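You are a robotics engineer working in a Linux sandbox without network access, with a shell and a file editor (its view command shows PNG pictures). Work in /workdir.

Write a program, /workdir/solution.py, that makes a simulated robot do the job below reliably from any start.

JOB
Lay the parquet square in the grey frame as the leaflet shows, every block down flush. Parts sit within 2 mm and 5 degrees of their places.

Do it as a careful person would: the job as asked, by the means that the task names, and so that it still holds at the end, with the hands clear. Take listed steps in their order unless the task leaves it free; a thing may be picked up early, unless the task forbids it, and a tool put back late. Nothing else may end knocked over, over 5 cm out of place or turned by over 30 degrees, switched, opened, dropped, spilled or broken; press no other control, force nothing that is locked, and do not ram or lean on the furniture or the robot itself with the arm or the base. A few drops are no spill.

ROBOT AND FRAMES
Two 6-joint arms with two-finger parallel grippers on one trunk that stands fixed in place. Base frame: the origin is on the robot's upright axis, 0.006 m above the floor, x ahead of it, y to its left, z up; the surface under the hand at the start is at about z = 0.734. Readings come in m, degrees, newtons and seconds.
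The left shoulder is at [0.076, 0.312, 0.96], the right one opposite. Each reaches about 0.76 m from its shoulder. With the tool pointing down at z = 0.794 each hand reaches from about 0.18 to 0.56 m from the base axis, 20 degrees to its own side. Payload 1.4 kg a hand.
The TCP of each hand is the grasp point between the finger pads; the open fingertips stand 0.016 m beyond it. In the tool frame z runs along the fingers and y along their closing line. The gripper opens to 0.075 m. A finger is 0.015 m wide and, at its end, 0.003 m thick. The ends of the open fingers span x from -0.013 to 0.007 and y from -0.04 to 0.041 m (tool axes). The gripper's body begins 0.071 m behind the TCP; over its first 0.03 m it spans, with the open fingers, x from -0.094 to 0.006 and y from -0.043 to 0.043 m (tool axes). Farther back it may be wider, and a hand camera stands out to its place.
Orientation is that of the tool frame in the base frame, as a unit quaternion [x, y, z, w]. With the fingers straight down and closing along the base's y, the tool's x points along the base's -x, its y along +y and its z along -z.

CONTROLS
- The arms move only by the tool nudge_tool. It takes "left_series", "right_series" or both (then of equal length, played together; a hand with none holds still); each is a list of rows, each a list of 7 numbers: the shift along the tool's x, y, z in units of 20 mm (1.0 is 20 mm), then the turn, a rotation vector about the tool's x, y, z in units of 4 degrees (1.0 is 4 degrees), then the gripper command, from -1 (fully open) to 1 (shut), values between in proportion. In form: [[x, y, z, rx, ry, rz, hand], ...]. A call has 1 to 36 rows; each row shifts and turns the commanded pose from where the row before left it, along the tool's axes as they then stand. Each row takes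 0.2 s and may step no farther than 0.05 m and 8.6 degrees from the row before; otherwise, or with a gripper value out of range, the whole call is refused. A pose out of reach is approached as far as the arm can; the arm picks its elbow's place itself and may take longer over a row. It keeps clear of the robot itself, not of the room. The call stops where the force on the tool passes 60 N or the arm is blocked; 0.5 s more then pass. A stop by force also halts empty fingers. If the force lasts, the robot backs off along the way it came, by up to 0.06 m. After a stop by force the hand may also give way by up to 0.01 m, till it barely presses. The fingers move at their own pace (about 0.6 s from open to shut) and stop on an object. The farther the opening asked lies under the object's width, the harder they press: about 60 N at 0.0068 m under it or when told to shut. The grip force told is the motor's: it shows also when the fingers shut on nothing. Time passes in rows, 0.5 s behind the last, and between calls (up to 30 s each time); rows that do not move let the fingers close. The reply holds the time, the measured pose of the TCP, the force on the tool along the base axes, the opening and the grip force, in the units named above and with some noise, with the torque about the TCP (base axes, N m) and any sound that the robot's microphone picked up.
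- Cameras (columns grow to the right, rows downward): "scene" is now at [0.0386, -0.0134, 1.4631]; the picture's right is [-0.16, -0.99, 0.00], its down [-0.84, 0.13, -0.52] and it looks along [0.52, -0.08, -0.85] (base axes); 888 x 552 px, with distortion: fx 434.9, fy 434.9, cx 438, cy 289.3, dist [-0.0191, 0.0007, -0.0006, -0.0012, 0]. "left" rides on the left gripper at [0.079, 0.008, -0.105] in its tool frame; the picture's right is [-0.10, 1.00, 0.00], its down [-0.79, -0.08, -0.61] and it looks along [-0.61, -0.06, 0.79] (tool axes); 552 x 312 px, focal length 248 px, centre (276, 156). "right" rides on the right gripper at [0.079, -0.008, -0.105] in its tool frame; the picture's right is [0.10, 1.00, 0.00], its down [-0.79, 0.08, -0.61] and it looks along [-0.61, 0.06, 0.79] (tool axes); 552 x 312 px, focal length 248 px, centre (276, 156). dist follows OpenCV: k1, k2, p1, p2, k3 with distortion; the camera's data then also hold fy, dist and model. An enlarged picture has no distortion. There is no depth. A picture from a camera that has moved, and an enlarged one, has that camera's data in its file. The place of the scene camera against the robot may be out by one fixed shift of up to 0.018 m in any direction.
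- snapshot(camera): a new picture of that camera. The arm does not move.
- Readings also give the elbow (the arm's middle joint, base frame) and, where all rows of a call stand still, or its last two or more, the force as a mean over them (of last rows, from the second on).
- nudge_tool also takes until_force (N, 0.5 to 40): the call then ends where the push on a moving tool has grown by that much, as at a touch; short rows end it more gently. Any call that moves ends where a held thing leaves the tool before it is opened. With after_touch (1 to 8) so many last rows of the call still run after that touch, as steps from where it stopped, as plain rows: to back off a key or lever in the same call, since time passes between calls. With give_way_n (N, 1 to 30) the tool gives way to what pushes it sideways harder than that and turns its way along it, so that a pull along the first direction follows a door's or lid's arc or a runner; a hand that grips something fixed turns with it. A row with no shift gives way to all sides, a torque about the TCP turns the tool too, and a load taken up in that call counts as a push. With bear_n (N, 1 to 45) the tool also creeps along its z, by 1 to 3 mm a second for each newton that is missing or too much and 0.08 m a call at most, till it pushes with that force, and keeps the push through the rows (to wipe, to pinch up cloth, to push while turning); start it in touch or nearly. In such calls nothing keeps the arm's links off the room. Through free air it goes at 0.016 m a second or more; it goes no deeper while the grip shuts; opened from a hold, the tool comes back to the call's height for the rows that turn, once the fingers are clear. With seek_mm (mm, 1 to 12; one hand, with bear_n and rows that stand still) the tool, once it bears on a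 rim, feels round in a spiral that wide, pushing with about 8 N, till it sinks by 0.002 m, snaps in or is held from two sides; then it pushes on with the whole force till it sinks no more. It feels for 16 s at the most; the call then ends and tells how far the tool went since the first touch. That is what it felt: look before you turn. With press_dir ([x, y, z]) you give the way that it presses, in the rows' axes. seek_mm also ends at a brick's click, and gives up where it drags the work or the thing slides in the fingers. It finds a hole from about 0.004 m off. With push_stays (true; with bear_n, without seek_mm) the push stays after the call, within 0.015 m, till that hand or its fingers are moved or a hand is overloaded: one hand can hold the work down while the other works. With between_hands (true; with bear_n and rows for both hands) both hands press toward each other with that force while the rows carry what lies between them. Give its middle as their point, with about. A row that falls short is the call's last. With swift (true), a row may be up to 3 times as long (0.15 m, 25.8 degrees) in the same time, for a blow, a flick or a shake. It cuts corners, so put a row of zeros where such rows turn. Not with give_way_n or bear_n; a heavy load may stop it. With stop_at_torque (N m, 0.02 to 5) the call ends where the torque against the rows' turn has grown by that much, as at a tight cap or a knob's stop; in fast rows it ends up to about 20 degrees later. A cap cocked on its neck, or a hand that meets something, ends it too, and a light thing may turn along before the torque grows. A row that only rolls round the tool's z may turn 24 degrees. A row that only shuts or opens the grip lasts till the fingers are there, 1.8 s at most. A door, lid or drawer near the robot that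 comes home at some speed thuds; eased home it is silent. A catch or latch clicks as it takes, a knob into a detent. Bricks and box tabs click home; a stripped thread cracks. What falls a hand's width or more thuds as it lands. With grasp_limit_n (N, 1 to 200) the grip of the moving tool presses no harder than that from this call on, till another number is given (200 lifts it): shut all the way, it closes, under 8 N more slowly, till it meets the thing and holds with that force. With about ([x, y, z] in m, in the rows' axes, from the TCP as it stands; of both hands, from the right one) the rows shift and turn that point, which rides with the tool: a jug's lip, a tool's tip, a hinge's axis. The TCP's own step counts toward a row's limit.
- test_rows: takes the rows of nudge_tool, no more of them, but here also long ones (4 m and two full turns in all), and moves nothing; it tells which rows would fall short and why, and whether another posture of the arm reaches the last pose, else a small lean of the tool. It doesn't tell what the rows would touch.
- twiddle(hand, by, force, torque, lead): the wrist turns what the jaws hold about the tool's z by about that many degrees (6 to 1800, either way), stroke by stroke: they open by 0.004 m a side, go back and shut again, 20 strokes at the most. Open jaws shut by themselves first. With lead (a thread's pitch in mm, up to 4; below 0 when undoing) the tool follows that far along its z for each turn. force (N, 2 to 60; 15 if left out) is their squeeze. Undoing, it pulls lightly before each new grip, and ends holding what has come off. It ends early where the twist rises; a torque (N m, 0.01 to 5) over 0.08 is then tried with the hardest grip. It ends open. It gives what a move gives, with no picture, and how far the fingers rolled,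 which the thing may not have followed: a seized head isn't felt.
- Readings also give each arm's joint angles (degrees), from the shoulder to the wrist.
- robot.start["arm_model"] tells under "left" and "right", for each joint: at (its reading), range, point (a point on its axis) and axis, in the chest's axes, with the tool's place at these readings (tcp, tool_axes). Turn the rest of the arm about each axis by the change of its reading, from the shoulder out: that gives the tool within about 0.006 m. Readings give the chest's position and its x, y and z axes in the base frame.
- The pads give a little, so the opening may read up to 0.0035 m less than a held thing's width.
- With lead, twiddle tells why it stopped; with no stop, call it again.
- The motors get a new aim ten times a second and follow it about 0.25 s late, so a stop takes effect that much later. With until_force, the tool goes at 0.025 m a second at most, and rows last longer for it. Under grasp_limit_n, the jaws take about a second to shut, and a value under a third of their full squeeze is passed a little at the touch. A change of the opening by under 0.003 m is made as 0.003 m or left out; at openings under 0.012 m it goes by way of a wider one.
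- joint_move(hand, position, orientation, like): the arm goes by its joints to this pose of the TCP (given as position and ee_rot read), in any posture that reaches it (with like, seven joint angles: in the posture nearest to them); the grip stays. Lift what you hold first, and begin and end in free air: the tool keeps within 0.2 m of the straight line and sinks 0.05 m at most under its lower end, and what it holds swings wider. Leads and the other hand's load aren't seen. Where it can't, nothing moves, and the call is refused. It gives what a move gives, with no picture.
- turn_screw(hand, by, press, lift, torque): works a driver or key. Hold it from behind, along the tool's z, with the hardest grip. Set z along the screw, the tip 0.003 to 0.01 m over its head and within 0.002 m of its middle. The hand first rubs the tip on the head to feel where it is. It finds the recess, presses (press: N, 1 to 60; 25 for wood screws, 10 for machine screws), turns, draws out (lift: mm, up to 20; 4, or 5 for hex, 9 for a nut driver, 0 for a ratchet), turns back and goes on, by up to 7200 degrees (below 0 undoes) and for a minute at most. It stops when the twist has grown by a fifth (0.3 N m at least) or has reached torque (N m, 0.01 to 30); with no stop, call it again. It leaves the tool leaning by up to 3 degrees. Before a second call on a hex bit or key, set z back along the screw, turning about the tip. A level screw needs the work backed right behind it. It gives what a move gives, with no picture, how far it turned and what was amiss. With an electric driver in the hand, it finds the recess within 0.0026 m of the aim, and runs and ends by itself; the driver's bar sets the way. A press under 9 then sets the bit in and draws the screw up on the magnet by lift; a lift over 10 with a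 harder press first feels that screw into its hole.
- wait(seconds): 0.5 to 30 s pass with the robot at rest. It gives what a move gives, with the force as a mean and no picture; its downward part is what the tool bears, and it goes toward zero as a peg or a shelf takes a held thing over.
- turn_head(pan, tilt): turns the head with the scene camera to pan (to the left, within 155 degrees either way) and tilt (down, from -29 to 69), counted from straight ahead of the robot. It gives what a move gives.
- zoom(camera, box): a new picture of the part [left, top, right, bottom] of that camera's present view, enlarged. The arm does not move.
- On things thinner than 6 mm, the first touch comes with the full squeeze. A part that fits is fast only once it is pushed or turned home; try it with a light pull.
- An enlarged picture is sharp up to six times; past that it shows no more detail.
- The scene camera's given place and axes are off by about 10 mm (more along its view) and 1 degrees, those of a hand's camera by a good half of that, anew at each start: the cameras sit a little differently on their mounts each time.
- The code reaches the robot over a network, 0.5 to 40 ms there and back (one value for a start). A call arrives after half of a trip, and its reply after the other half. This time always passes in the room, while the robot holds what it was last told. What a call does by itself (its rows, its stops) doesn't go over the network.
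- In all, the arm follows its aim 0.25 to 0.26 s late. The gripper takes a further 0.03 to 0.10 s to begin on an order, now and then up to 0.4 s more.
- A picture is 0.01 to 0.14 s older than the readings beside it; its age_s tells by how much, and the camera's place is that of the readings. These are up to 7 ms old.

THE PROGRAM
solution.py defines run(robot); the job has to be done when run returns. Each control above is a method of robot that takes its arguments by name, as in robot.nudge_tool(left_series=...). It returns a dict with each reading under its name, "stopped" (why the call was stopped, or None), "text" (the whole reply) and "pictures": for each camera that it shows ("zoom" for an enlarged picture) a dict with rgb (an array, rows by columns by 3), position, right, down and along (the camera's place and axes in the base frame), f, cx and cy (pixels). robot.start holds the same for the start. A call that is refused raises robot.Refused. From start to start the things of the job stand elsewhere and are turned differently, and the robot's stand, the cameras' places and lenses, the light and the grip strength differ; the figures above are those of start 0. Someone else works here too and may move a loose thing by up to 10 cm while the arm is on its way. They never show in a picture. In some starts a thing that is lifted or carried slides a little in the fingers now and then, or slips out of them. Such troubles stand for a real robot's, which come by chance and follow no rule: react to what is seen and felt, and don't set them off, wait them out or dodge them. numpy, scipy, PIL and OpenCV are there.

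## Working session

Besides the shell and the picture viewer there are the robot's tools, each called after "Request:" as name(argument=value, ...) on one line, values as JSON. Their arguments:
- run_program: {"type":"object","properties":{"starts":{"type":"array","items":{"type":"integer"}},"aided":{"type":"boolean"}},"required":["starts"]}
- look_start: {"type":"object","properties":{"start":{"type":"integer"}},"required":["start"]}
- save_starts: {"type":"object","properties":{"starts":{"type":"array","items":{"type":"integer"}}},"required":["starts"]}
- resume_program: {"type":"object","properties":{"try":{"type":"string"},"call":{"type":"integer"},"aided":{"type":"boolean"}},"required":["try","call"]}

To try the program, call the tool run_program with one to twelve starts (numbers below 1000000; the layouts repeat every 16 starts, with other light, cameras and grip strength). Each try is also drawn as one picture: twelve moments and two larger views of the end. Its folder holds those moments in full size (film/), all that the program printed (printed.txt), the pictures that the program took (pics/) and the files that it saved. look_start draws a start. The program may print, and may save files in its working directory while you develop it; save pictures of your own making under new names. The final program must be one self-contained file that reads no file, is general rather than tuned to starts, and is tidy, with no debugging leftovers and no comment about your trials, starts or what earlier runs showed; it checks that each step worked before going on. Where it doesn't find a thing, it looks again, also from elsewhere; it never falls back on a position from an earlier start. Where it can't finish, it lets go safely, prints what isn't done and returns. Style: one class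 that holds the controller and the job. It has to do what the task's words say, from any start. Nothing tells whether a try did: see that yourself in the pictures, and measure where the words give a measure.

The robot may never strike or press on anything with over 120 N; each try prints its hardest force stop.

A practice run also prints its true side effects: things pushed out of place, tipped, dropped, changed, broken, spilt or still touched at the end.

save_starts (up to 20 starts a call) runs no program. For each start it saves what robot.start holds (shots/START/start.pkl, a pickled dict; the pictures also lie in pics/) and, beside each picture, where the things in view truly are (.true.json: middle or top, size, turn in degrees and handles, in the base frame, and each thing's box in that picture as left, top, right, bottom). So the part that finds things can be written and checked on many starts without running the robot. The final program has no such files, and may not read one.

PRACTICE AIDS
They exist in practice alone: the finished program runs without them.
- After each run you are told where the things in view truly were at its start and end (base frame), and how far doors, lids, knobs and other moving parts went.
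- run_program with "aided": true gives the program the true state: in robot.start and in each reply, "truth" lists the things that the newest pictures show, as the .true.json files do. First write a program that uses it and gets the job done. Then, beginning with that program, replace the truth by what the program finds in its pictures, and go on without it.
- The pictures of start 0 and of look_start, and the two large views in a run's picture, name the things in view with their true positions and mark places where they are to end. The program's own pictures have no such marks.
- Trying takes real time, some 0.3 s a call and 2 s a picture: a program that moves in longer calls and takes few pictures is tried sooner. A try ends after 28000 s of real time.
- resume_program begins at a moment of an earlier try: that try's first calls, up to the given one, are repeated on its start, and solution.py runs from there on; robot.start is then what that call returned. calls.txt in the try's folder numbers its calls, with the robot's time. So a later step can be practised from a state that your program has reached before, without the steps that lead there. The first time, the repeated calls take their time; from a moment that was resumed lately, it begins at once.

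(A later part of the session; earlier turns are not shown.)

```bash
cd /workdir && python3 dev/brief.py runs/023_start19 | tail -70
```

```text
== runs/023_start19 => 
43 sweep  
43 pick r oak@-47,-183 c0 [1,0,0,0] 
47 lay r c0 (1.9 -1.4 24.4) (-0.5 -0.3 23.9) (-0.1 -0.6 3.6) | => o[0.3 -0.1 0. -0.1]
62 pick r oak@4,-268 c0 [2,180,12,0] 
67 lay r c0 (1.4 1.9 23.8) (0.2 -0.5 23.8) (0.3 0. 3.2) | => o[0.5 -0. 0. 0.1]
82 pick r oak@-75,-396 c0 [-23,180,-12,0] 
87 lay r c1 (-3.5 2.4 22.7) (-0.2 0.1 23.4) (-0.4 -0. 3.) | => o[-0.8 -0.4 0. -0.1]
102 pick r oak@26,-331 c0 [-2,180,0,0] 
107 lay r c5 (0.3 -0.2 23.8) (-0.7 0.7 23.6) (-0.7 0.2 5.9) | => o[-0.8 -0.1 0. -0.]
121 pick l walnut@9,286 c0 [-24,0,33,0] 
126 lay l c8 short0.108 (20.3 -30.9 29.4) (20.2 -25. 23.9) (17.2 -24.6 13.4) | => w0.75/0.75[17.1 -21.5 0. -0.2]
141 poke r walnut@-45,8 c2 [ 0.11 -0.01 -0. ]  => w[0.2 1.1 0. 0.]
149 pick l walnut@-77,451 c0 [-22,0,23,0] 
154 lay l c2 (2.7 1.8 27.) (0.2 -0.5 25.2) (-0.1 0.8 11.7) | => w[0.8 0.2 -0. 0.]
169 pick l walnut@15,361 c0 [7,180,33,0] 
174 lay l c2 (2.2 -0.2 28.5) (-0.8 -0. 24.6) (-0.8 -0.8 18.2) (0.3 -1.4 23.4) (-1.5 -0.2 17.8) (-0.9 -1.8 24.9) (2.3 -1.8 7.4) | => w0.75/0.75[0.1 -8. 0. 2.2] o[-0.4 0.6 0.1 -0.]
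202 poke r walnut@-58,-9 c2 [-0.01 0. 0. ]  => w[0.5 0.5 -0. 0.] w0.84/0.90[0.6 1.1 0. 0.]
210 relay  | => w0.82/0.82[0.6 -0.7 -0. 0.2]
227 pick r walnut@-174,19 c0 [-1,180,0,0] 
232 lay r c0 (-0.3 -0.9 27.2) (-0.8 0.6 25.2) (-0.2 1. 16.1) (-0.5 0.1 23.5) (-0.4 0.5 16.2) (0. 0.7 21.4) (-3.6 -0.2 14.3) (-0.5 1.7 24.5) (-2.8 1.2 15.7) | => w0.75/0.75[-3.4 4.3 0. -2.3] o0.82/0.82[-0.2 0.6 0.1 -0.]
265 relay  
265 ->   => w[0.5 1. 0. 0.] o[0.2 0.3 0. -0.] o[0.3 0.8 0. 0.] w[0.6 0.6 -0. -0.1] o0.82/0.82[-0.2 0.6 0.1 -0.] w[0.9 0.8 -0. 0.] o[0.3 0.5 0. -0.] w0.71/0.71[-3.5 4.2 0. -2.3]
272 sweep  
272 relay  
272 ->   => w[0.4 1. 0. 0.] o[0.1 0.3 0. -0.] o[0.2 0.8 0. 0.] w[0.6 0.6 -0. -0.1] o0.82/0.82[-0.2 0.6 0.1 -0.] w[0.6 0.8 -0. 0.1] o[0.3 0.5 0. -0.] w0.71/0.71[-3.5 4.2 0. -2.3]
279 sweep  
279 relay  
279 ->   => w[0.4 1. 0. 0.] o[0.1 0.3 0. -0.] o[0.3 0.8 0. 0.] w[0.6 0.6 -0. -0.1] o0.82/0.82[-0.2 0.6 0.1 -0.] w[0.6 0.8 -0. 0.1] o[0.3 0.5 0. -0.] w0.71/0.71[-3.5 4.2 0. -2.3]
286 sweep  
286 relay  
286 ->  
real 465 s, robot 414 s 
final o(0.1 0.3) o(0.3 0.8) o(-0.2 0.6) o(0.3 0.5) w(0.4 1.0) w(0.6 0.6) w(0.6 0.8) 
```

```bash
cd /workdir && wc -l dev/*.py && cat dev/job.py
```

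```text
  216 dev/arm.py
   36 dev/basic.py
   35 dev/brief.py
   15 dev/build.py
    9 dev/data.py
   22 dev/dbg.py
   10 dev/ed.py
  126 dev/find.py
  101 dev/geo.py
  809 dev/job.py
   50 dev/kin.py
    3 dev/replay.py
  120 dev/spy.py
  300 dev/vis.py
 1852 total
from arm import *

# Where the blocks of one side lie in the frame, in the leaflet's order; the other sides follow by quarter turns.
PATTERN = {"oak": (0, 2.5), "walnut": (-0.25, 1.75), "maple": (0.5, 1), "cherry": (0, 0)}
COUNTS = {"oak": 4, "walnut": 4, "maple": 4, "cherry": 1}
# The directions in which a block butts against the ring around it.
BUTTS = {"oak": (0, 1, 0), "walnut": (-1, 1, 0), "maple": (1, 1, 0), "cherry": (0, 0, 0)}
DESCENT = 24 * MM
BEARING = 8 * MM
SLIP = np.array([3 * MM, 0.7 * MM, 1.5 * MM, DEG, 1.7 * DEG, DEG])
RUN_UP = np.array([0.8, 0.5, 0.5, 1.5, 1.5, 2]) * DEG
WORK_AREA = box((-330, 380), (-560, 720), (0,))
PARKED = np.array([95, 5, 100, 75, 0, 0]) * DEG
DETOURS = sorted(itertools.product((0, -0.05, 0.05, -0.11, 0.11), repeat=2), key=lambda pair: abs(pair[0]) + abs(pair[1]))
# The tries to get a block in, in millimetres: the play sought, how much deeper to push, and how widely to feel about.
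ATTEMPTS = [(0.5, 0.5, 0), (0.9, 3, 0), (1.4, 4, 3.5), (1.8, 6, -5), (2.5, 8, 6.5)]
FEEL = np.array([(0, 0), (1, 0), (-1, 0), (0, 1), (0, -1), (0.7, 0.7), (-0.7, -0.7), (-0.7, 0.7), (0.7, -0.7), (0, 0)])
MOST_STEPS = 90


class Parquet:
    """Controls the two arms and lays the parquet square."""

    def __init__(self, robot):
        self.robot = robot
        self.reading = robot.start
        self.arms = [self.new_arm(hand) for hand in SIDE]
        self.scene_fix = np.eye(4)
        self.overview = self.frame = self.leaflet = self.shoulders = self.bench = self.ground = None
        self.blocks, self.strays = [], []
        self.setbacks = 0
        self.random = np.random.default_rng(0)

    # Moving the arms.

    def new_arm(self, hand):
        joints = self.read_joints(hand)
        return Record(hand=hand, plan=joints, aim=joints, way=np.zeros(6), gap=FULL_GAP, parked=False,
                      errors=0 * UNKNOWNS, doubt=np.eye(UNKNOWNS.size), looked_from=joints, from_map=np.eye(4),
                      from_tool=np.eye(4), camera=None, block=None, hold=None)

    def read_tool(self, hand):
        tool = pose(self.reading[hand + "_position"])
        tool[:3, :3] = Rotation.from_quat(self.reading[hand + "_ee_rot"]).as_matrix()
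        return tool

    def read_joints(self, hand):
        joints = arm_joints(hand, self.read_tool(hand))
        if joints is None:
            return (np.delete(self.reading[hand + "_joint angles"], 2) - (0, 0, 0, 0, 90, 0)) * DEG
        return joints

    def read_gap(self, arm):
        return self.reading[arm.hand + "_finger_gap"]

    def joints(self, arm):
        return self.read_joints(arm.hand) + arm.errors[BACKLASH] * arm.way

    def tool(self, arm):
        return true_tool(arm.hand, arm.errors, self.joints(arm))

    def nudge(self, arm, rows):
        self.reading = self.robot.nudge_tool(**{arm.hand + "_series": rows})

    def drive(self, arm, path):
        """Takes the joints along a path, aiming each ahead by its slack, which is what friction holds it back."""
        if any(joints is None for joints in path):
            return False
        rows = []
        for joints in path:
            last = arm_frames(arm.hand, arm.aim)[-1]
            arm.way = np.where(np.abs(joints - arm.plan) > 0.02 * DEG, np.sign(joints - arm.plan), arm.way)
            arm.plan, arm.aim = joints, joints + arm.way * SLACK
            rows += rows_between(last, arm_frames(arm.hand, arm.aim)[-1], arm.gap)
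        for first in range(0, len(rows), 36):
            self.nudge(arm, rows[first:first + 36])
            if self.lost_block(arm) or self.reading["stopped"] or "out of reach" in self.reading["text"]:
                self.recover(arm)
                return False
        return True

    def recover(self, arm):
        """Takes up from where the arm has stopped, after backing away from the robot's body if that was in the way."""
        if "robot's body" in self.reading["text"]:
            tool = self.read_tool(arm.hand)
            self.nudge(arm, rows_between(tool, shifted(tool, (0.015, 0, 0.01)), arm.gap))
        arm.plan = arm.aim = self.read_joints(arm.hand)
        arm.way = np.zeros(6)

    def lost_block(self, arm):
        if arm.block and self.read_gap(arm) < THICK / 2:
            block, arm.block = arm.block, None
            block.pose = self.level(self.tool(arm) @ arm.hold)
            self.mislay(block)
            return True
        return False

    def planned_tool(self, arm):
        return true_tool(arm.hand, arm.errors, arm.plan)

    def glide(self, arm, tools, pace=6 * MM):
        """Moves the tool along straight lines through these poses."""
        return self.drive(arm, lines(arm, [self.planned_tool(arm)] + tools, pace))

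    def descend(self, arm, tool, lead=None, onward=()):
        """Comes straight down to a pose. Each joint gets a run-up, so that friction stops it alike every time.

        What it misses by in free air is made up for the next time. On the onward shifts, the hand may touch something.
        """
        top, end = (joints_for(arm, shifted(tool, UP * height)) for height in (DESCENT, 0))
        if top is None or end is None:
            return False
        back = top - np.where(end < top - 0.12 * DEG, -1, 1) * RUN_UP
        path = (lead or [(arm.plan + top) / 2, top]) + [back, back, (back + top) / 2, *np.linspace(top, end, 7)]
        if onward:
            return self.drive(arm, path + lines(arm, [tool] + [shifted(tool, shift) for shift in onward], 4 * MM))
        if not self.drive(arm, path):
            return False
        miss = (self.joints(arm) - arm.plan) * (1 if lead else 0.7)
        arm.plan, arm.aim = arm.plan + miss, arm.aim + miss
        return True

    def balls(self, arm, tool):
        balls = gripper_balls(tool, max(arm.gap, self.read_gap(arm)))
        return np.r_[balls, block_balls(placed(arm.block, tool @ arm.hold))] if arm.block else balls

    def swing(self, arm, first, last):
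        """The joints on a way between two postures that starts and ends gently."""
        travel = norm(true_tool(arm.hand, arm.errors, last)[:3, 3] - true_tool(arm.hand, arm.errors, first)[:3, 3])
        return eased(first, last, int(max(np.abs(last - first).max() / (4.5 * DEG), travel / 0.022)) + 1)

    def keel(self, arm, tool):
        """The point under the held block's middle, or else under the tool, that is as low as their lowest part."""
        return np.r_[(tool @ arm.hold if arm.block else tool)[:2, 3], lowest(self.balls(arm, tool))]

    def route(self, arm, stops):
        """A path through these poses, and how clear of the walls it stays.

        It keeps their height and carries a block along straight lines, so that one that slips falls on the bench.
        """
        path, room = [], np.inf
        for first, last in zip(stops, stops[1:]):
            ends = joints_for(arm, first), joints_for(arm, last)
            if any(joints is None for joints in ends):
                return None, -np.inf
            steps = self.swing(arm, *ends)
            for joints, point in zip(steps, eased(self.keel(arm, first), self.keel(arm, last), len(steps))):
                tool = true_tool(arm.hand, arm.errors, joints)
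                shift = point - self.keel(arm, tool)
                tool = toward(arm, toward(arm, tool, shift * UP), shift * (1 - UP) * bool(arm.block))
                path.append(joints_for(arm, tool))
                room = min(room, wall_room(arm, tool, self.balls(arm, tool), self.leaflet))
        return path, room

    def carry_height(self):
        tops = [carry(block.pose, block.shape.corners)[:, 2].max() for block in self.lying()]
        return max(tops + [self.frame.pose[2, 3] + THICK]) + 0.018

    def crossing(self, arm, tool, high):
        """A path over everything on the bench, round the walls and down to a pose; empty if there is none."""
        start = self.planned_tool(arm)
        height = self.carry_height() + (0.08 if high else 0)
        first, last = (toward(arm, end, UP * max(height - self.keel(arm, end)[2], 0)) for end in (start, tool))
        best, best_room = None, -np.inf
        for out, back in DETOURS:
            stops = [shifted(end, (by, 0, 0)) for end, by in ((first, out), (last, back)) if by]
            if arm.block and not all(self.on_ground(self.keel(arm, stop)[:2]) for stop in stops):
                continue
            path, room = self.route(arm, [first] + stops + [last])
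            if room > best_room + 2 * MM:
                best, best_room = path, room
            if room > 0.025:
                break
        if best_room < 0:
            return []
        return [joints for joints in lines(arm, [start, first], 0.01) + best + lines(arm, [last, tool], 0.012) if joints is not None]

    def travel(self, arm, tool):
        if not self.park(*(other for other in self.arms if other is not arm)):
            return False
        path = self.crossing(arm, shifted(tool, UP * DESCENT), arm.parked)
        if path:
            arm.parked = False
        return bool(path) and self.descend(arm, tool, path)

    def park(self, *arms):
        """Swings the arms out to their sides, where the scene camera sees past them."""
        for arm in arms * 2:
            if not arm.parked:
                joints = PARKED * (SIDE[arm.hand], 1, 1, 1, 1, 1)
                path = self.frame and self.crossing(arm, true_tool(arm.hand, arm.errors, joints), True)
                arm.parked = self.drive(arm, path or self.swing(arm, arm.plan, joints))
        return all(arm.parked for arm in arms)

    def grip(self, arm, gap):
        arm.gap = gap
        return self.drive(arm, [arm.plan] * 2)

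    # Seeing.

    def scene_view(self, box):
        view = make_view(self.robot.zoom(camera="scene", box=[int(value) for value in box])["pictures"]["zoom"])
        view.pose = self.scene_fix @ view.pose
        for body in (self.leaflet, self.shoulders):
            if body:
                hide(view, carry(body.pose, body.shape.corners[:4]), 3)
        for arm in self.arms:
            if not arm.parked:
                links = arm_frames(arm.hand, self.joints(arm) + joint_errors(arm.errors, self.joints(arm)))
                hide_arm(view, arm.hand, [inverse(arm.from_map) @ link for link in links[:-1]] + [self.tool(arm)], self.read_gap(arm))
        return view

    def scene_box(self, points):
        pixels = np.clip(project(self.overview, points), 0, self.overview.hidden.shape[::-1])
        return np.r_[pixels.min(axis=0), pixels.max(axis=0)]

    def close_up(self, body, margin):
        """Views of a body from the scene camera: one, or none if it is out of the picture."""
        corners = carry(body.pose, body.shape.corners)
        box = self.scene_box((corners[:, None] + np.c_[rectangle(margin, margin), np.zeros(4)]).reshape(-1, 3))
        return [self.scene_view(box)] if np.all(box[2:] - box[:2] > 20) else []

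    def aim_head(self, pan, tilt):
        """Turns the head and finds the frame from there."""
        self.reading = self.robot.turn_head(pan=float(pan), tilt=float(tilt))
        height, width = self.robot.start["pictures"]["scene"]["rgb"].shape[:2]
        self.overview = self.scene_view((0, 0, width, height))
        found = find_frame([self.overview])
        if found:
            views = self.close_up(found, 0.02)
            for search in (True, False):
                found = locate(views, found, [], spread_of(4, 8, 1, 1), search)
        return found if found and found.support > 0.7 else None

    def find_workplace(self):
        """Finds the frame, levels the scene camera by it, and finds the leaflet and the robot's own shoulder plate."""
        found = self.aim_head(0, 58) or self.aim_head(25, 54) or self.aim_head(-25, 54)
        if found:
            found = self.aim_head(np.arctan(carry(found.pose, WORK_AREA.mean(axis=0))[1]) / DEG, 58)
        if not found:
            return False
        self.frame = Record(shape=FRAME, pose=flat_pose(*found.pose[:3, 3], yaw_of(found.pose)))
        self.bench = self.frame.pose[2, 3] - PLATE
        self.scene_fix = self.frame.pose @ inverse(found.pose)
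        self.overview.pose = self.scene_fix @ self.overview.pose
        self.leaflet = find_leaflet(self.overview, self.frame)
        self.shoulders = locate([self.overview], SHOULDERS, [], spread_of(10, 10, 0.1, 1))
        return True

    def lying(self, *left_out):
        left_out += tuple(arm.block for arm in self.arms)
        return [block for block in self.blocks if not any(block is other for other in left_out)]

    def missing(self, kind):
        return sum(block.kind == kind for block in self.blocks) < COUNTS[kind]

    def mislay(self, block):
        """Takes a block that isn't where it was thought to be off the map."""
        self.blocks = [other for other in self.blocks if other is not block]
        self.strays.insert(0, block)
        block.doubted = True

    def is_vacant(self, body):
        return not any(overlap(body, other) for other in [self.frame] + self.lying())

    def discover(self, views, corners, lift):
        """Adds the missing blocks that the views show with their undersides this far above the bench."""
        area = np.array([corners.min(axis=0), corners.max(axis=0)])[:, :2]
        z = self.bench + lift + THICK
        known = [self.frame] + self.lying()
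        maps = outline_maps(views, area, z, THICK, 4)
        finds = []
        for kind in filter(self.missing, PATTERN):
            for guess in proposals(maps, area, z, [SHAPES[kind].outline], SYMMETRY[kind], 25):
                found = locate(views, Record(shape=SHAPES[kind], pose=guess), known, spread_of(4, 0.5, 0.1, 3))
                finds.append((likeness(views, kind, found, known), kind, found))
        for score, kind, found in sorted(finds, key=lambda find: -find[0]):
            if score > (0.5 if self.missing(kind) else 0.8) and self.is_vacant(found):
                self.add_block(kind, found.pose)

    def add_block(self, kind, where):
        block = Record(kind=kind, shape=SHAPES[kind], pose=where, goal=None, doubted=False, mends=0)
        for slot, turn in itertools.product(self.slots(kind), symmetries(kind)):
            if norm(offsets(placed(block, where @ turn), slot)[:, :2]).max() < 0.012:
                block.pose, block.goal = where @ turn, slot
        self.blocks.append(block)

    def in_frame(self, where):
        return np.abs((inverse(self.frame.pose) @ where)[:2, 3]).max() < FRAME_INNER

    def level(self, where):
        """The pose of a block that lies flat on the bench or the frame's floor below this one."""
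        return flat_pose(*where[:2, 3], self.bench + PLATE * self.in_frame(where) + THICK, yaw_of(where))

    def refresh(self, block, views, *spreads, best=0.65):
< truncated lines 311-536 >
...tion.from_rotvec(-spots * UP).as_matrix()[:, :2, :2]
        free = np.flatnonzero(self.on_ground(outlines).all(axis=1))
        for other in self.outlines(self.lying(block) + [self.leaflet] + ([] if in_frame else [self.frame])):
            free = free[apart(outlines[free], other) > 0.01]
        unlike = np.unique(np.floor(spots[free] / (0.04, 0.04, 15 * DEG)), axis=0, return_index=True)[1]
        return [self.level(flat_pose(x, y, 0, yaw)) for x, y, yaw in self.random.permutation(spots[free[unlike]])[:600]]

    def best_relay(self, block, lays):
        """The easiest way to set a block down where it can be taken for one of these lays, or without any, out of the way."""
        picks = varied(self.picks(block, block.pose, np.linspace(-1, 1, 5) * 0.008 / width_of(block)))
        lays = varied(lays)
        best = Record(cost=np.inf, pick=None)
        for spot in self.free_spots(block, bool(lays)) if picks else []:
            onward = self.best_pair(block, spot, lays, best.cost).cost if lays else 20 * norm(spot[:2, 3] - self.frame.pose[:2, 3] + (0.1, 0))
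            for pick in itertools.takewhile(lambda pick: pick.cost + onward < best.cost, picks):
                put = self.take(pick.arm, block, spot, Record(tool=inverse(pinched(inverse(pick.grasp.tool)))))
                if pick.cost + put.cost + onward < best.cost:
                    best = Record(cost=pick.cost + put.cost + onward, pick=pick, put=put)
        return best

    def pokes(self, block, point, way, stroke):
        """The ways to bear on a point of a block with the shut fingertips and move it by a stroke, easiest first."""
        others = [self.frame] + self.lying(block)
        plans = []
        for arm, slant in itertools.product(self.arms, SLANTS):
            tool = shifted(slant, carry(block.pose, point))
            if strain(arm, tool) < np.inf:
                back = next((back for back in np.arange(30) * MM if clearance(gripper_balls(shifted(tool, -way * back), 0), [block]) > 0), 0.03)
                start, end = shifted(tool, -way * (back + 5 * MM)), shifted(tool, stroke - way * back)
                cost = max(self.pose_cost(arm, start), self.pose_cost(arm, shifted(end, way * BEARING))) + 200 * back + 3 * (1 + tool[2, 2])
                if cost < np.inf:
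                    room = min(self.room(between(start, end, share), 0, others) for share in np.linspace(0, 1, 5))
                    plans.append(Record(arm=arm, block=block, start=start, way=way, stroke=stroke,
                                        cost=cost + 6 * MM / room if room > MM else np.inf))
        return ranked(plans)

    def pushes(self, block, axis, distance):
        """The ways to push a block along one of its own axes, easiest first."""
        half = np.array([block.shape.outline[[0, 3], 0].mean(), width_of(block) / 2, 0])
        way = block.pose[:3, :3] @ axis
        for aside in (0, -0.5, 0.5):
            plans = self.pokes(block, half * (aside * (axis == 0) - axis) - UP * GRIP_DEPTH, way, way * distance)
            if plans:
                return plans
        return []

    def drags(self, block, axis, distance):
        """The ways to draw a block along one of its own axes by bearing on its top, easiest first."""
        spare = block.shape.outline[3, 0] - 0.015
        for along in (0, -0.5, 0.5, -1, 1):
            plans = self.pokes(block, (along * spare, 0, 0), -UP, block.pose[:3, :3] @ axis * distance)
            if plans:
                return plans
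        return []

    def best_shove(self, block):
        """The easiest way to slide a block that is too far away or hemmed in to where it can be picked up."""
        others = self.outlines(self.lying(block) + [self.leaflet])
        plans = []
        for axis, distance in itertools.product(np.r_[np.eye(3)[:2], -np.eye(3)[:2]], (0.025, 0.05, 0.09, 0.13)):
            goal = block.pose @ pose(axis * distance)
            if all(apart(swept(block, goal), other) > -MM for other in others) and self.on_ground(goal[:2, 3]):
                for pick in self.picks(block, goal)[:1]:
                    for plan in self.pushes(block, axis, distance)[:1] + self.drags(block, axis, distance)[:1]:
                        plan.cost += pick.cost + 20 * distance
                        plans.append(plan)
        return next(iter(ranked(plans)), None)

    def entry(self, block, target, play):
        """The pose near a target at which a block has most nearly this play all round, with its neighbours as they lie."""
        others = [other for other in self.outlines(self.laid()) if apart(footprint(placed(block, target)), other) < 6 * MM]
        length = block.shape.outline[0, 0]

        def at(step):
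            return target @ flat_pose(step[0] * MM, step[1] * MM, 0, step[2] * MM / length)

        def cost(step):
            spare = np.array([apart(footprint(placed(block, at(step))), other) - play for other in others]) / MM
            return np.sum((step - 0.5 * np.array(BUTTS[block.kind])) ** 2) + 4 * np.sum(np.minimum(spare, 0) ** 2)

        return at(optimize.minimize(cost, np.zeros(3), method="Powell", tol=0.01).x)

    # Handling blocks.

    def pick(self, plan):
        arm, block = plan.arm, plan.block
        block.pose, arm.gap = plan.pose, FULL_GAP
        if not self.travel(arm, shifted(block.pose @ plan.grasp.tool, UP * 0.022)):
            return False
        if not self.refresh(block, [self.look(arm)], spread_of(2, 0.3, 0.1, 1.5)):
            self.mislay(block)
            return False
        tool, arm.gap = block.pose @ plan.grasp.tool, plan.gap
        if not self.descend(arm, shifted(tool, UP * MM), onward=[-UP * MM]) or difference(self.tool(arm), tool)[2] > 4 * MM:
            return False
        if not self.grip(arm, 0) or abs(self.read_gap(arm) + MM - width_of(block)) > 3 * MM:
            block.doubted = True
            self.grip(arm, plan.gap)
            return False
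        arm.block, arm.hold, block.goal = block, pinched(inverse(self.tool(arm)) @ block.pose), None
        return True

    def release(self, arm, where, gap):
        """Eases the fingers so that they still guide the block as it settles, then opens them and rises."""
        block, arm.block = arm.block, None
        block.pose, block.doubted = where, True
        self.grip(arm, width_of(block) + MM)
        return self.grip(arm, gap) and self.glide(arm, [shifted(self.planned_tool(arm), UP * 0.02)])

    def put(self, plan):
        """Sets the held block down on a free spot."""
        arm = plan.arm
        if not self.travel(arm, shifted(plan.pose, UP * DESCENT) @ inverse(arm.hold)):
            return False
        self.check_hold(arm, SLIP)
        above = shifted(plan.pose, UP * 0.012) @ inverse(arm.hold)
        return self.descend(arm, above, onward=[-UP * 0.012]) and self.release(arm, plan.pose, plan.gap)

    def lay(self, plan):
        """Lowers the held block between its neighbours as far as the fingers allow, and lets it slide home.

        While it catches on their edges, it is tried again with more play, a firmer push and some feeling about.
        """
        arm, block = plan.arm, plan.arm.block
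        target = plan.slot @ pose((0, -plan.short, 0))
        rim = RAIL if block.kind == "oak" else THICK
        if not (self.travel(arm, shifted(target, UP * (THICK + 8 * MM)) @ inverse(arm.hold)) and self.check_hold(arm, SLIP)):
            return False
        for play, push, radius in np.multiply(ATTEMPTS, MM):
            entry = self.entry(block, target, play)
            if not (self.descend(arm, shifted(entry, UP * (THICK + 5 * MM)) @ inverse(arm.hold)) and self.check_hold(arm, 0.7 * SLIP)):
                return False
            seated = entry @ inverse(arm.hold)
            spare = lowest(gripper_balls(seated, width_of(block))) - self.frame.pose[2, 3] - rim - 2.5 * MM
            depth = np.clip(THICK - 3 * MM + spare, MM, THICK - 4 * MM) + push
            onward = [entry[:3, :2] @ step * radius - UP * depth for step in (FEEL if radius else FEEL[:1])]
            if not (self.descend(arm, shifted(seated, UP * (THICK - 3 * MM)), onward=onward) and self.check_hold(arm, spread_of(1, 2, 2, 0.5))):
                return False
            if offsets(block, entry)[:, 2].max() < rim - 2.5 * MM:
                block.goal, block.mends = plan.slot, 0
                return self.release(arm, entry, width_of(block) + 0.012)
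        for other in self.laid():
            other.mends = 0
        return False

    def put_away(self, arm):
        """Sets the held block down on the nearest free spot."""
        block = arm.block
        for _ in range(3):
            grasp = Record(tool=inverse(arm.hold))
            plans = [self.take(arm, block, spot, grasp) for spot in self.free_spots(block, False)]
            for plan in plans:
                plan.cost += 10 * norm(difference(plan.pose, self.tool(arm))[:3])
            for plan in ranked(plans)[:1]:
                self.put(plan)
            if not arm.block:
                return
        tool = self.tool(arm)
        room = min(clearance(self.balls(arm, tool), [self.frame] + self.lying()), lowest(self.balls(arm, tool)) - self.bench)
        self.glide(arm, [shifted(tool, -UP * room)])
        if arm.block:
            self.release(arm, self.tool(arm) @ arm.hold, width_of(block) + 0.012)

    def poke(self, plan):
        arm, block = plan.arm, plan.block
        arm.gap = FULL_GAP
        if not (self.travel(arm, shifted(plan.start, UP * 0.022)) and self.look(arm).placed) or block.doubted:
            return False
        arm.gap, block.doubted = 0, True
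        if not self.descend(arm, shifted(plan.start, UP * MM), onward=[-UP * MM]):
            return False
        block.pose = self.level(shifted(block.pose, plan.stroke))
        bearing = plan.way * (5 * MM + BEARING)
        return self.glide(arm, [shifted(plan.start, shift) for shift in (bearing, bearing + plan.stroke, bearing + plan.stroke, plan.stroke)], 5 * MM)

    # The job.

    def tally(self, worked):
        self.setbacks = max(self.setbacks - 0.5, 0) if worked else self.setbacks + 1

    def mend(self, block):
        """Pushes or presses a laid block home, or gives it up to be laid anew; tells whether there was anything to do."""
        miss = offsets(block, block.goal)
        inward = (-miss * BUTTS[block.kind]).max(axis=0)
        plans = []
        if miss[:, 2].max() < PROUD and inward.max() > (MM if self.loose() else 2 * MM):
            axis = np.eye(3)[inward.argmax()] * BUTTS[block.kind]
            plans = self.pushes(block, axis, inward.max()) or inward.max() > 2 * MM and self.drags(block, axis, inward.max() + 2 * MM)
        elif miss[:, 2].max() > PROUD and norm(miss[:, :2]).max() < 4 * MM:
            high = block.shape.corners[:4][miss[:, 2] >= miss[:, 2].mean()].mean(axis=0)
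            plans = self.pokes(block, 0.4 * high, -UP, -UP * miss[:, 2].mean())
        if plans and block.mends < (3 if is_seated(block) else 5):
            block.mends += 1
            self.tally(self.poke(plans[0]))
        elif is_seated(block):
            return False
        else:
            block.goal = None
        return True

    def relay(self, block, lays):
        """Brings a block to a better place; tells whether it found a way."""
        plan = self.best_relay(block, lays)
        if plan.pick:
            self.tally(self.pick(plan.pick) and self.put(plan.put))
            return True
        plan = self.best_shove(block)
        if plan:
            self.tally(self.poke(plan))
        return bool(plan)

    def fill(self, kind, slots):
        """Works toward filling the slot that is hardest to reach; tells whether it found a way."""
        lays = sorted(filter(None, (self.lays(kind, slot) for slot in slots)), key=lambda lays: -lays[0].cost)
        blocks = [block for block in self.loose() if block.kind == kind]
        if not lays or not blocks:
            return False
        pairs = [[self.best_pair(block, block.pose, ways) for block in blocks] for ways in lays]
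        costs = np.array([[min(pair.cost, 40 - k) for pair in row] for k, row in enumerate(pairs)])
        chosen = optimize.linear_sum_assignment(costs[:len(blocks)])[1][0]
        pair = pairs[0][chosen]
        if not pair.pick:
            return any(self.relay(block, lays[0]) for block in blocks[chosen:] + blocks[:chosen])
        needed = swept(placed(blocks[chosen], pair.lay.slot), pair.lay.slot @ pose((0, -pair.lay.short - 0.015, 0)))
        for other in self.loose():
            if other is not blocks[chosen] and apart(footprint(other), needed) < 0.012:
                return self.relay(other, [])
        self.tally(self.pick(pair.pick) and self.lay(pair.lay))
        return True

    def advance(self):
        """Takes the next step; tells whether there was one."""
        for arm in self.arms:
            if arm.block:
                self.put_away(arm)
        if any(block.doubted for block in self.blocks + self.strays):
            self.survey()
        for kind in PATTERN:
            if any(self.mend(block) for block in self.laid() if block.kind == kind):
                return True
            slots = [slot for slot in self.slots(kind) if not any(np.allclose(block.goal, slot) for block in self.laid())]
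            if slots:
                return self.fill(kind, slots)
        return False

    def work(self):
        self.park(*self.arms)
        if not self.find_workplace():
            return
        self.survey()
        self.ground = hull(np.concatenate([footprint(body) for body in [self.frame] + self.blocks]))
        if not all(self.calibrate(arm) for arm in self.arms):
            return
        self.sweep()
        idle = 0
        for _ in range(MOST_STEPS):
            idle = 0 if self.advance() else idle + 1
            if idle and not self.unfinished():
                self.check_flush()
                if not self.unfinished():
                    return
            elif idle > 3:
                return
            elif idle:
                self.tally(False)
                for block in self.blocks + self.strays:
                    block.doubted = True
                self.survey()
                self.sweep()

    def unfinished(self):
        counts = {kind: COUNTS[kind] - sum(block.kind == kind and is_seated(block) for block in self.laid()) for kind in PATTERN}
        return {kind: count for kind, count in counts.items() if count}

    def run(self):
        try:
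            self.work()
            for arm in self.arms:
                if arm.block:
                    self.put_away(arm)
            self.park(*self.arms)
        except self.robot.Refused as refusal:
            print("The robot refused:", refusal)
        left = ", ".join(f"{count} {kind}" for kind, count in self.unfinished().items())
        print(f"Not done; still to be laid: {left}." if left else "The parquet square is laid.")


def run(robot):
    Parquet(robot).run()
```

```bash
cd /workdir && sed -n 275,540p dev/job.py
```

```text
                found = locate(views, Record(shape=SHAPES[kind], pose=guess), known, spread_of(4, 0.5, 0.1, 3))
                finds.append((likeness(views, kind, found, known), kind, found))
        for score, kind, found in sorted(finds, key=lambda find: -find[0]):
            if score > (0.5 if self.missing(kind) else 0.8) and self.is_vacant(found):
                self.add_block(kind, found.pose)

    def add_block(self, kind, where):
        block = Record(kind=kind, shape=SHAPES[kind], pose=where, goal=None, doubted=False, mends=0)
        for slot, turn in itertools.product(self.slots(kind), symmetries(kind)):
            if norm(offsets(placed(block, where @ turn), slot)[:, :2]).max() < 0.012:
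                block.pose, block.goal = where @ turn, slot
        self.blocks.append(block)

    def in_frame(self, where):
        return np.abs((inverse(self.frame.pose) @ where)[:2, 3]).max() < FRAME_INNER

    def level(self, where):
        """The pose of a block that lies flat on the bench or the frame's floor below this one."""
        return flat_pose(*where[:2, 3], self.bench + PLATE * self.in_frame(where) + THICK, yaw_of(where))

    def refresh(self, block, views, *spreads, best=0.65):
        """Fits a block near where it was taken to be; within a later, wider spread only if that fits clearly better."""
        guess, block.doubted = placed(block, block.pose), True
        for rank, spread in enumerate(spreads):
            if best < 0.84:
                found = locate(views, guess, [self.frame] + self.lying(block), spread)
                score = (found.count + 2) / (len(found.borne) + 2.5) - 0.08 * rank
                if score > best:
                    block.pose, block.doubted, best = found.pose, False, score
        return not block.doubted

    def side_views(self, where, arms, distance):
        """Views of a place from one hand's camera, across the scene camera's line of sight: one, or none if that fails."""
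        point = np.r_[where[:2], self.bench + 0.03]
        plans = []
        for arm, heading, pitch in itertools.product(arms, range(-90, 91, 30), (-20, 0, 25)):
            tool = shifted(fingertips(heading * DEG, pitch * DEG), point) @ pose((0.02, 0, -distance))
            alike = unit(point - carry(tool, arm.camera[:3, 3])) @ unit(point - self.overview.pose[:3, 3])
            plans.append(Record(arm=arm, tool=tool, cost=self.pose_cost(arm, tool) + 5 * alike))
        for plan in ranked(plans)[:1]:
            plan.arm.gap = FULL_GAP
            if self.travel(plan.arm, plan.tool):
                return [view for view in [self.look(plan.arm)] if view.placed]
        return []

    def trace(self, stray):
        """Looks from two sides for a block near where it was last known. It may lie aslant or on top of something."""
        views = self.close_up(stray, 0.06) + self.side_views(stray.pose[:3, 3], self.arms, 0.09)
        area = stray.pose[:2, 3] + np.array([[-0.07], [0.07]]) - stray.shape.outline[0, 0] * np.array([[1], [-1]])
        known = [self.frame] + self.lying()
        finds = [placed(stray, guess) for view in views for z in self.bench + THICK + np.array([2, 11, 20, 29]) * MM
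                 for guess in proposals(outline_maps([view], area, z, THICK, 4), area, z, [stray.shape.outline], SYMMETRY[stray.kind], 8)]
        for count, spread in ((16, spread_of(4, 4, 10, 4)), (6, spread_of(4, 4, 10, 4)), (1, spread_of(2, 2, 3, 2))):
            finds = filter(self.is_vacant, [locate(views, guess, known, spread) for guess in finds])
            finds = sorted(finds, key=lambda found: -found.support - likeness(views, stray.kind, found, known))[:count]
        for found in finds:
            if likeness(views, stray.kind, found, known) > 0.5:
                flat = locate(views, placed(stray, self.level(found.pose)), known, spread_of(2, 0.1, 0.05, 1.5))
                self.add_block(stray.kind, flat.pose if offsets(found, flat.pose)[:, 2].max() < 3 * MM else found.pose)

    def sweep(self):
        """Searches the bench for missing blocks with the hands' cameras."""
        for point in carry(self.frame.pose, box((-260, 60), (-400, -100, 220, 520), (0,))):
            if any(map(self.missing, PATTERN)):
                for view in self.side_views(point, self.arms, 0.15):
                    self.discover([view], point + box((-260, 260), (-260, 260), (0,)), 0)

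    def check_flush(self):
        """Measures how high the laid blocks stand, from the scene camera and both hands."""
        self.park(*self.arms)
        views = self.close_up(self.frame, 0.005)
        for arm in self.arms:
            views += self.side_views(self.frame.pose[:3, 3], [arm], 0.06)
        for block in self.laid():
            self.refresh(block, views, spread_of(0.7, 1.5, 1.5, 0.3))

    def survey(self):
        """Checks the blocks that are in the frame or in doubt, and searches the bench for those that are missing."""
        self.park(*self.arms)
        inside = self.close_up(self.frame, 0.005)
        for block in sorted(self.lying(), key=lambda block: not block.doubted):
            if block.doubted or block.goal is not None:
                views = self.close_up(block, 0.04) if block.goal is None else inside
                if not self.refresh(block, views, spread_of(2.5 if block.doubted else 1, 0.1, 0.05, 1), spread_of(7, 0.1, 0.05, 6)):
                    self.mislay(block)
        for stray in self.strays:
            if stray.doubted and self.missing(stray.kind):
                self.trace(stray)
                self.park(*self.arms)
            stray.doubted = False
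        if not any(map(self.missing, PATTERN)):
            return
        corners = carry(self.frame.pose, WORK_AREA)
        left, top, right, bottom = self.scene_box(corners)
        views = [self.scene_view((x, y, x + (right - left) * 0.36, y + (bottom - top) * 0.54))
                 for x in left + (right - left) * np.array([0, 0.32, 0.64]) for y in (top, top + (bottom - top) * 0.46)]
        self.discover(views, corners, 0)
        if any(map(self.missing, PATTERN)):
            self.discover(views, carry(self.frame.pose, FRAME.corners), PLATE)

    def find_fingers(self, arm):
        """Finds where the hand's camera sits from how it sees the fingers at three openings."""
        sights = []
        for gap in (FULL_GAP, 0.049, 0.023):
            self.grip(arm, gap)
            view = make_view(self.robot.zoom(camera=arm.hand, box=[110, 75, 442, 263])["pictures"]["zoom"])
            view.pose = sights[0][0].pose if sights else inverse(self.read_tool(arm.hand)) @ view.pose
            sights.append((view, finger_bodies(self.read_gap(arm)), []))
        found = fit(sights, np.eye(4), spread_of(5, 5, 0.6, 0.6))
        if found.support > 0.6:
            arm.camera = inverse(found.motion) @ view.pose

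    def look(self, arm):
        """Takes a view with the hand's camera, and learns from the things in it how the arm's readings err."""
        view = make_view(self.robot.snapshot(camera=arm.hand)["pictures"][arm.hand])
        joints = self.read_joints(arm.hand)
        forget(arm, joints)
        tool, effects = self.tool(arm), error_effects(arm, joints)
        expected = effects @ arm.doubt @ effects.T
        view.pose = tool @ arm.camera
        for part in gripper_parts(self.read_gap(arm)):
            hide(view, carry(tool, part), 4)
        unloaded = view.hidden.copy()
        if arm.block:
            hide(view, carry(tool @ arm.hold, arm.block.shape.corners), 5)
        spread = np.hypot(1.3 * np.sqrt(np.diag(expected)), spread_of(2, 2, 0.5, 0.5))
        marks = [self.frame] + [block for block in self.lying() if not block.doubted]
        found = fit([(view, marks, [self.leaflet] + [block for block in self.lying() if block.doubted])], pose(tool[:3, 3]), spread)
        view.placed = found.support > 0.55 and found.count > 15
        if view.placed:
            owner = np.searchsorted(np.cumsum([len(mark.shape.edges) for mark in marks]), found.edge, "right")
            for k, block in enumerate(marks[1:], 1):
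                block.doubted = np.sum(owner == k) > 7 and found.borne[owner == k].mean() < 0.4
            noise = 4 * found.covariance + np.diag(spread_of(0.15, 0.15, 0.04, 0.04) ** 2)
            gain = arm.doubt @ effects.T @ np.linalg.inv(expected + noise)
            arm.errors = arm.errors + (gain @ difference(inverse(found.motion) @ tool, tool)).reshape(UNKNOWNS.shape) * UNKNOWNS
            arm.doubt = arm.doubt - gain @ effects @ arm.doubt
            arm.from_map, arm.from_tool = map(inverse, end_errors(arm.errors))
        view.pose, view.hidden, view.maps = self.tool(arm) @ arm.camera, unloaded, {}
        return view

    def calibrate(self, arm):
        """Lets the hand look at the things on the bench from several postures."""
        middle = np.clip(self.frame.pose[1, 3], 0.3 * SIDE[arm.hand] - 0.25, 0.3 * SIDE[arm.hand] + 0.25)
        good = 0
        for x, y, heading, pitch in ((0.33, 0, 0, 0), (0.35, 0.15, -60, -10), (0.35, -0.15, 60, 10), (0.4, 0, 0, -25)) * 2:
            tool = pose((x, middle + y, self.bench + (0.1 if good else 0.18))) @ fingertips(heading * DEG, pitch * DEG)
            if strain(arm, tool) < np.inf and self.travel(arm, tool):
                if arm.camera is None:
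                    self.find_fingers(arm)
                good += arm.camera is not None and self.look(arm).placed
            if good == 3:
                break
        return good > 1

    def check_hold(self, arm, spread):
        """Looks how the block sits in the fingers."""
        block = arm.block
        views = [self.look(arm)]
        block.pose = self.tool(arm) @ arm.hold
        self.refresh(block, views + self.close_up(block, 0.03), spread, SLIP * (2, 1, 2.5, 1.5, 3, 1.5), best=0.5)
        arm.hold = inverse(self.tool(arm)) @ block.pose
        return not block.doubted

    # Planning.

    def slots(self, kind):
        return [self.frame.pose @ flat_pose(0, 0, THICK, side * np.pi / 2) @ pose((*np.multiply(PATTERN[kind], PITCH), 0))
                for side in range(COUNTS[kind])]

    def laid(self, *left_out):
        return [block for block in self.lying(*left_out) if block.goal is not None]

    def loose(self):
        return [block for block in self.lying() if block.goal is None]

    def outlines(self, blocks):
        """The outlines of these blocks and of the frame's rails, seen from above."""
        return [footprint(body) for body in [Record(shape=rail, pose=self.frame.pose) for rail in FRAME.rails] + blocks]

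    def pose_cost(self, arm, tool):
        """How awkward it is to come down to a pose. After setbacks, chance has a say, so that other ways get tried."""
        cost = strain(arm, tool)
        room = wall_room(arm, tool, gripper_balls(tool, 0.06), self.leaflet) if cost < np.inf else 0
        if room < 0.017:
            return np.inf
        cost = max(cost, strain(arm, shifted(tool, UP * 0.045))) + max(0.038 - room, 0) / (6 * MM)
        return cost + min(self.setbacks, 4) * self.random.random()

    def room(self, tool, gap, bodies):
        balls = gripper_balls(tool, gap)
        near = [body for body in bodies if norm(body.pose[:3, 3] - tool[:3, 3]) < 0.35]
        return min(clearance(balls, near), 3 * (lowest(balls) - self.bench))

    def take(self, arm, block, where, grasp):
        """The plan to have the fingers round a block that lies at this pose, with the best opening for it."""
        tool = where @ grasp.tool
        plan = Record(arm=arm, block=block, pose=where, grasp=grasp, cost=self.pose_cost(arm, tool))
        if plan.cost < np.inf:
            others = [self.frame] + self.lying(block)
            room, plan.gap = max((min(play, self.room(tool, width_of(block) + 2 * play, others)), width_of(block) + 2 * play)
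                                 for play in (2 * MM, 4 * MM, 7 * MM))
            plan.cost += 6 * MM / room - 0.85 if room > MM else np.inf
        return plan

    def takes(self, arm, block, where, grasp):
        return [self.take(arm, block, where @ turn, grasp) for turn in symmetries(block.kind)]

    def picks(self, block, where, rolls=(0,)):
        """All the ways to pick up a block that lies at this pose, easiest first."""
        plans = [plan for arm in self.arms for grasp in grasps_of(block.shape, rolls) for plan in self.takes(arm, block, where, grasp)]
        for plan in plans:
            plan.cost += plan.grasp.cost
        return ranked(plans)

    def lays(self, kind, slot):
        """The ways to put a block into a slot, easiest first; one that is out of reach is set down short of it."""
        block = Record(shape=SHAPES[kind])
        others = [footprint(other) for other in self.laid()]
        shorts = [0] + list(itertools.takewhile(
            lambda short: all(apart(footprint(placed(block, slot @ pose((0, -short - 0.02, 0)))), other) > -2 * MM for other in others),
            np.arange(0.012, 0.13, 0.012)))
        above = slot @ pose(UP * (3 * MM if kind == "oak" else GRIP_DEPTH + 3 * MM))
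        plans = []
        for arm, grasp in itertools.product(self.arms, grasps_of(block.shape)):
            cost, short = min((self.pose_cost(arm, slot @ pose((0, -short, 0)) @ grasp.tool) + (short and 2.5 + short * 15), short) for short in shorts)
            if cost < np.inf and self.room(above @ pose((0, -short, 0)) @ grasp.tool, width_of(block) + 0.01, self.laid()) > MM:
                plans.append(Record(arm=arm, grasp=grasp, slot=slot, short=short, cost=1.5 * (cost + grasp.cost)))
        return ranked(plans)

    def best_pair(self, block, where, lays, least=np.inf):
        """The easiest way to pick up a block from this pose and lay it with the same grasp."""
        best = Record(cost=least, pick=None)
        for lay in itertools.takewhile(lambda lay: lay.cost < best.cost, lays):
            for pick in self.takes(lay.arm, block, where, lay.grasp):
                if pick.cost + lay.cost < best.cost:
                    best = Record(cost=pick.cost + lay.cost, pick=pick, lay=lay)
        return best

    def on_ground(self, points):
        """Whether points lie in or just beside the area that the things took up at first."""
        return beyond(points, self.ground).max(axis=-1) < 0.02

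    def free_spots(self, block, in_frame):
        """Poses of all sorts at which a block would lie clear of everything else."""
        spots = self.random.uniform((*self.ground.min(axis=0), -np.pi), (*self.ground.max(axis=0), np.pi), (150000, 3))
        outlines = spots[:, None, :2] + block.shape.outline @ Rotation.from_rotvec(-spots * UP).as_matrix()[:, :2, :2]
        free = np.flatnonzero(self.on_ground(outlines).all(axis=1))
        for other in self.outlines(self.lying(block) + [self.leaflet] + ([] if in_frame else [self.frame])):
            free = free[apart(outlines[free], other) > 0.01]
        unlike = np.unique(np.floor(spots[free] / (0.04, 0.04, 15 * DEG)), axis=0, return_index=True)[1]
        return [self.level(flat_pose(x, y, 0, yaw)) for x, y, yaw in self.random.permutation(spots[free[unlike]])[:600]]

    def best_relay(self, block, lays):
        """The easiest way to set a block down where it can be taken for one of these lays, or without any, out of the way."""
        picks = varied(self.picks(block, block.pose, np.linspace(-1, 1, 5) * 0.008 / width_of(block)))
        lays = varied(lays)
        best = Record(cost=np.inf, pick=None)
        for spot in self.free_spots(block, bool(lays)) if picks else []:
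            onward = self.best_pair(block, spot, lays, best.cost).cost if lays else 20 * norm(spot[:2, 3] - self.frame.pose[:2, 3] + (0.1, 0))
            for pick in itertools.takewhile(lambda pick: pick.cost + onward < best.cost, picks):
                put = self.take(pick.arm, block, spot, Record(tool=inverse(pinched(inverse(pick.grasp.tool)))))
                if pick.cost + put.cost + onward < best.cost:
                    best = Record(cost=pick.cost + put.cost + onward, pick=pick, put=put)
        return best
```

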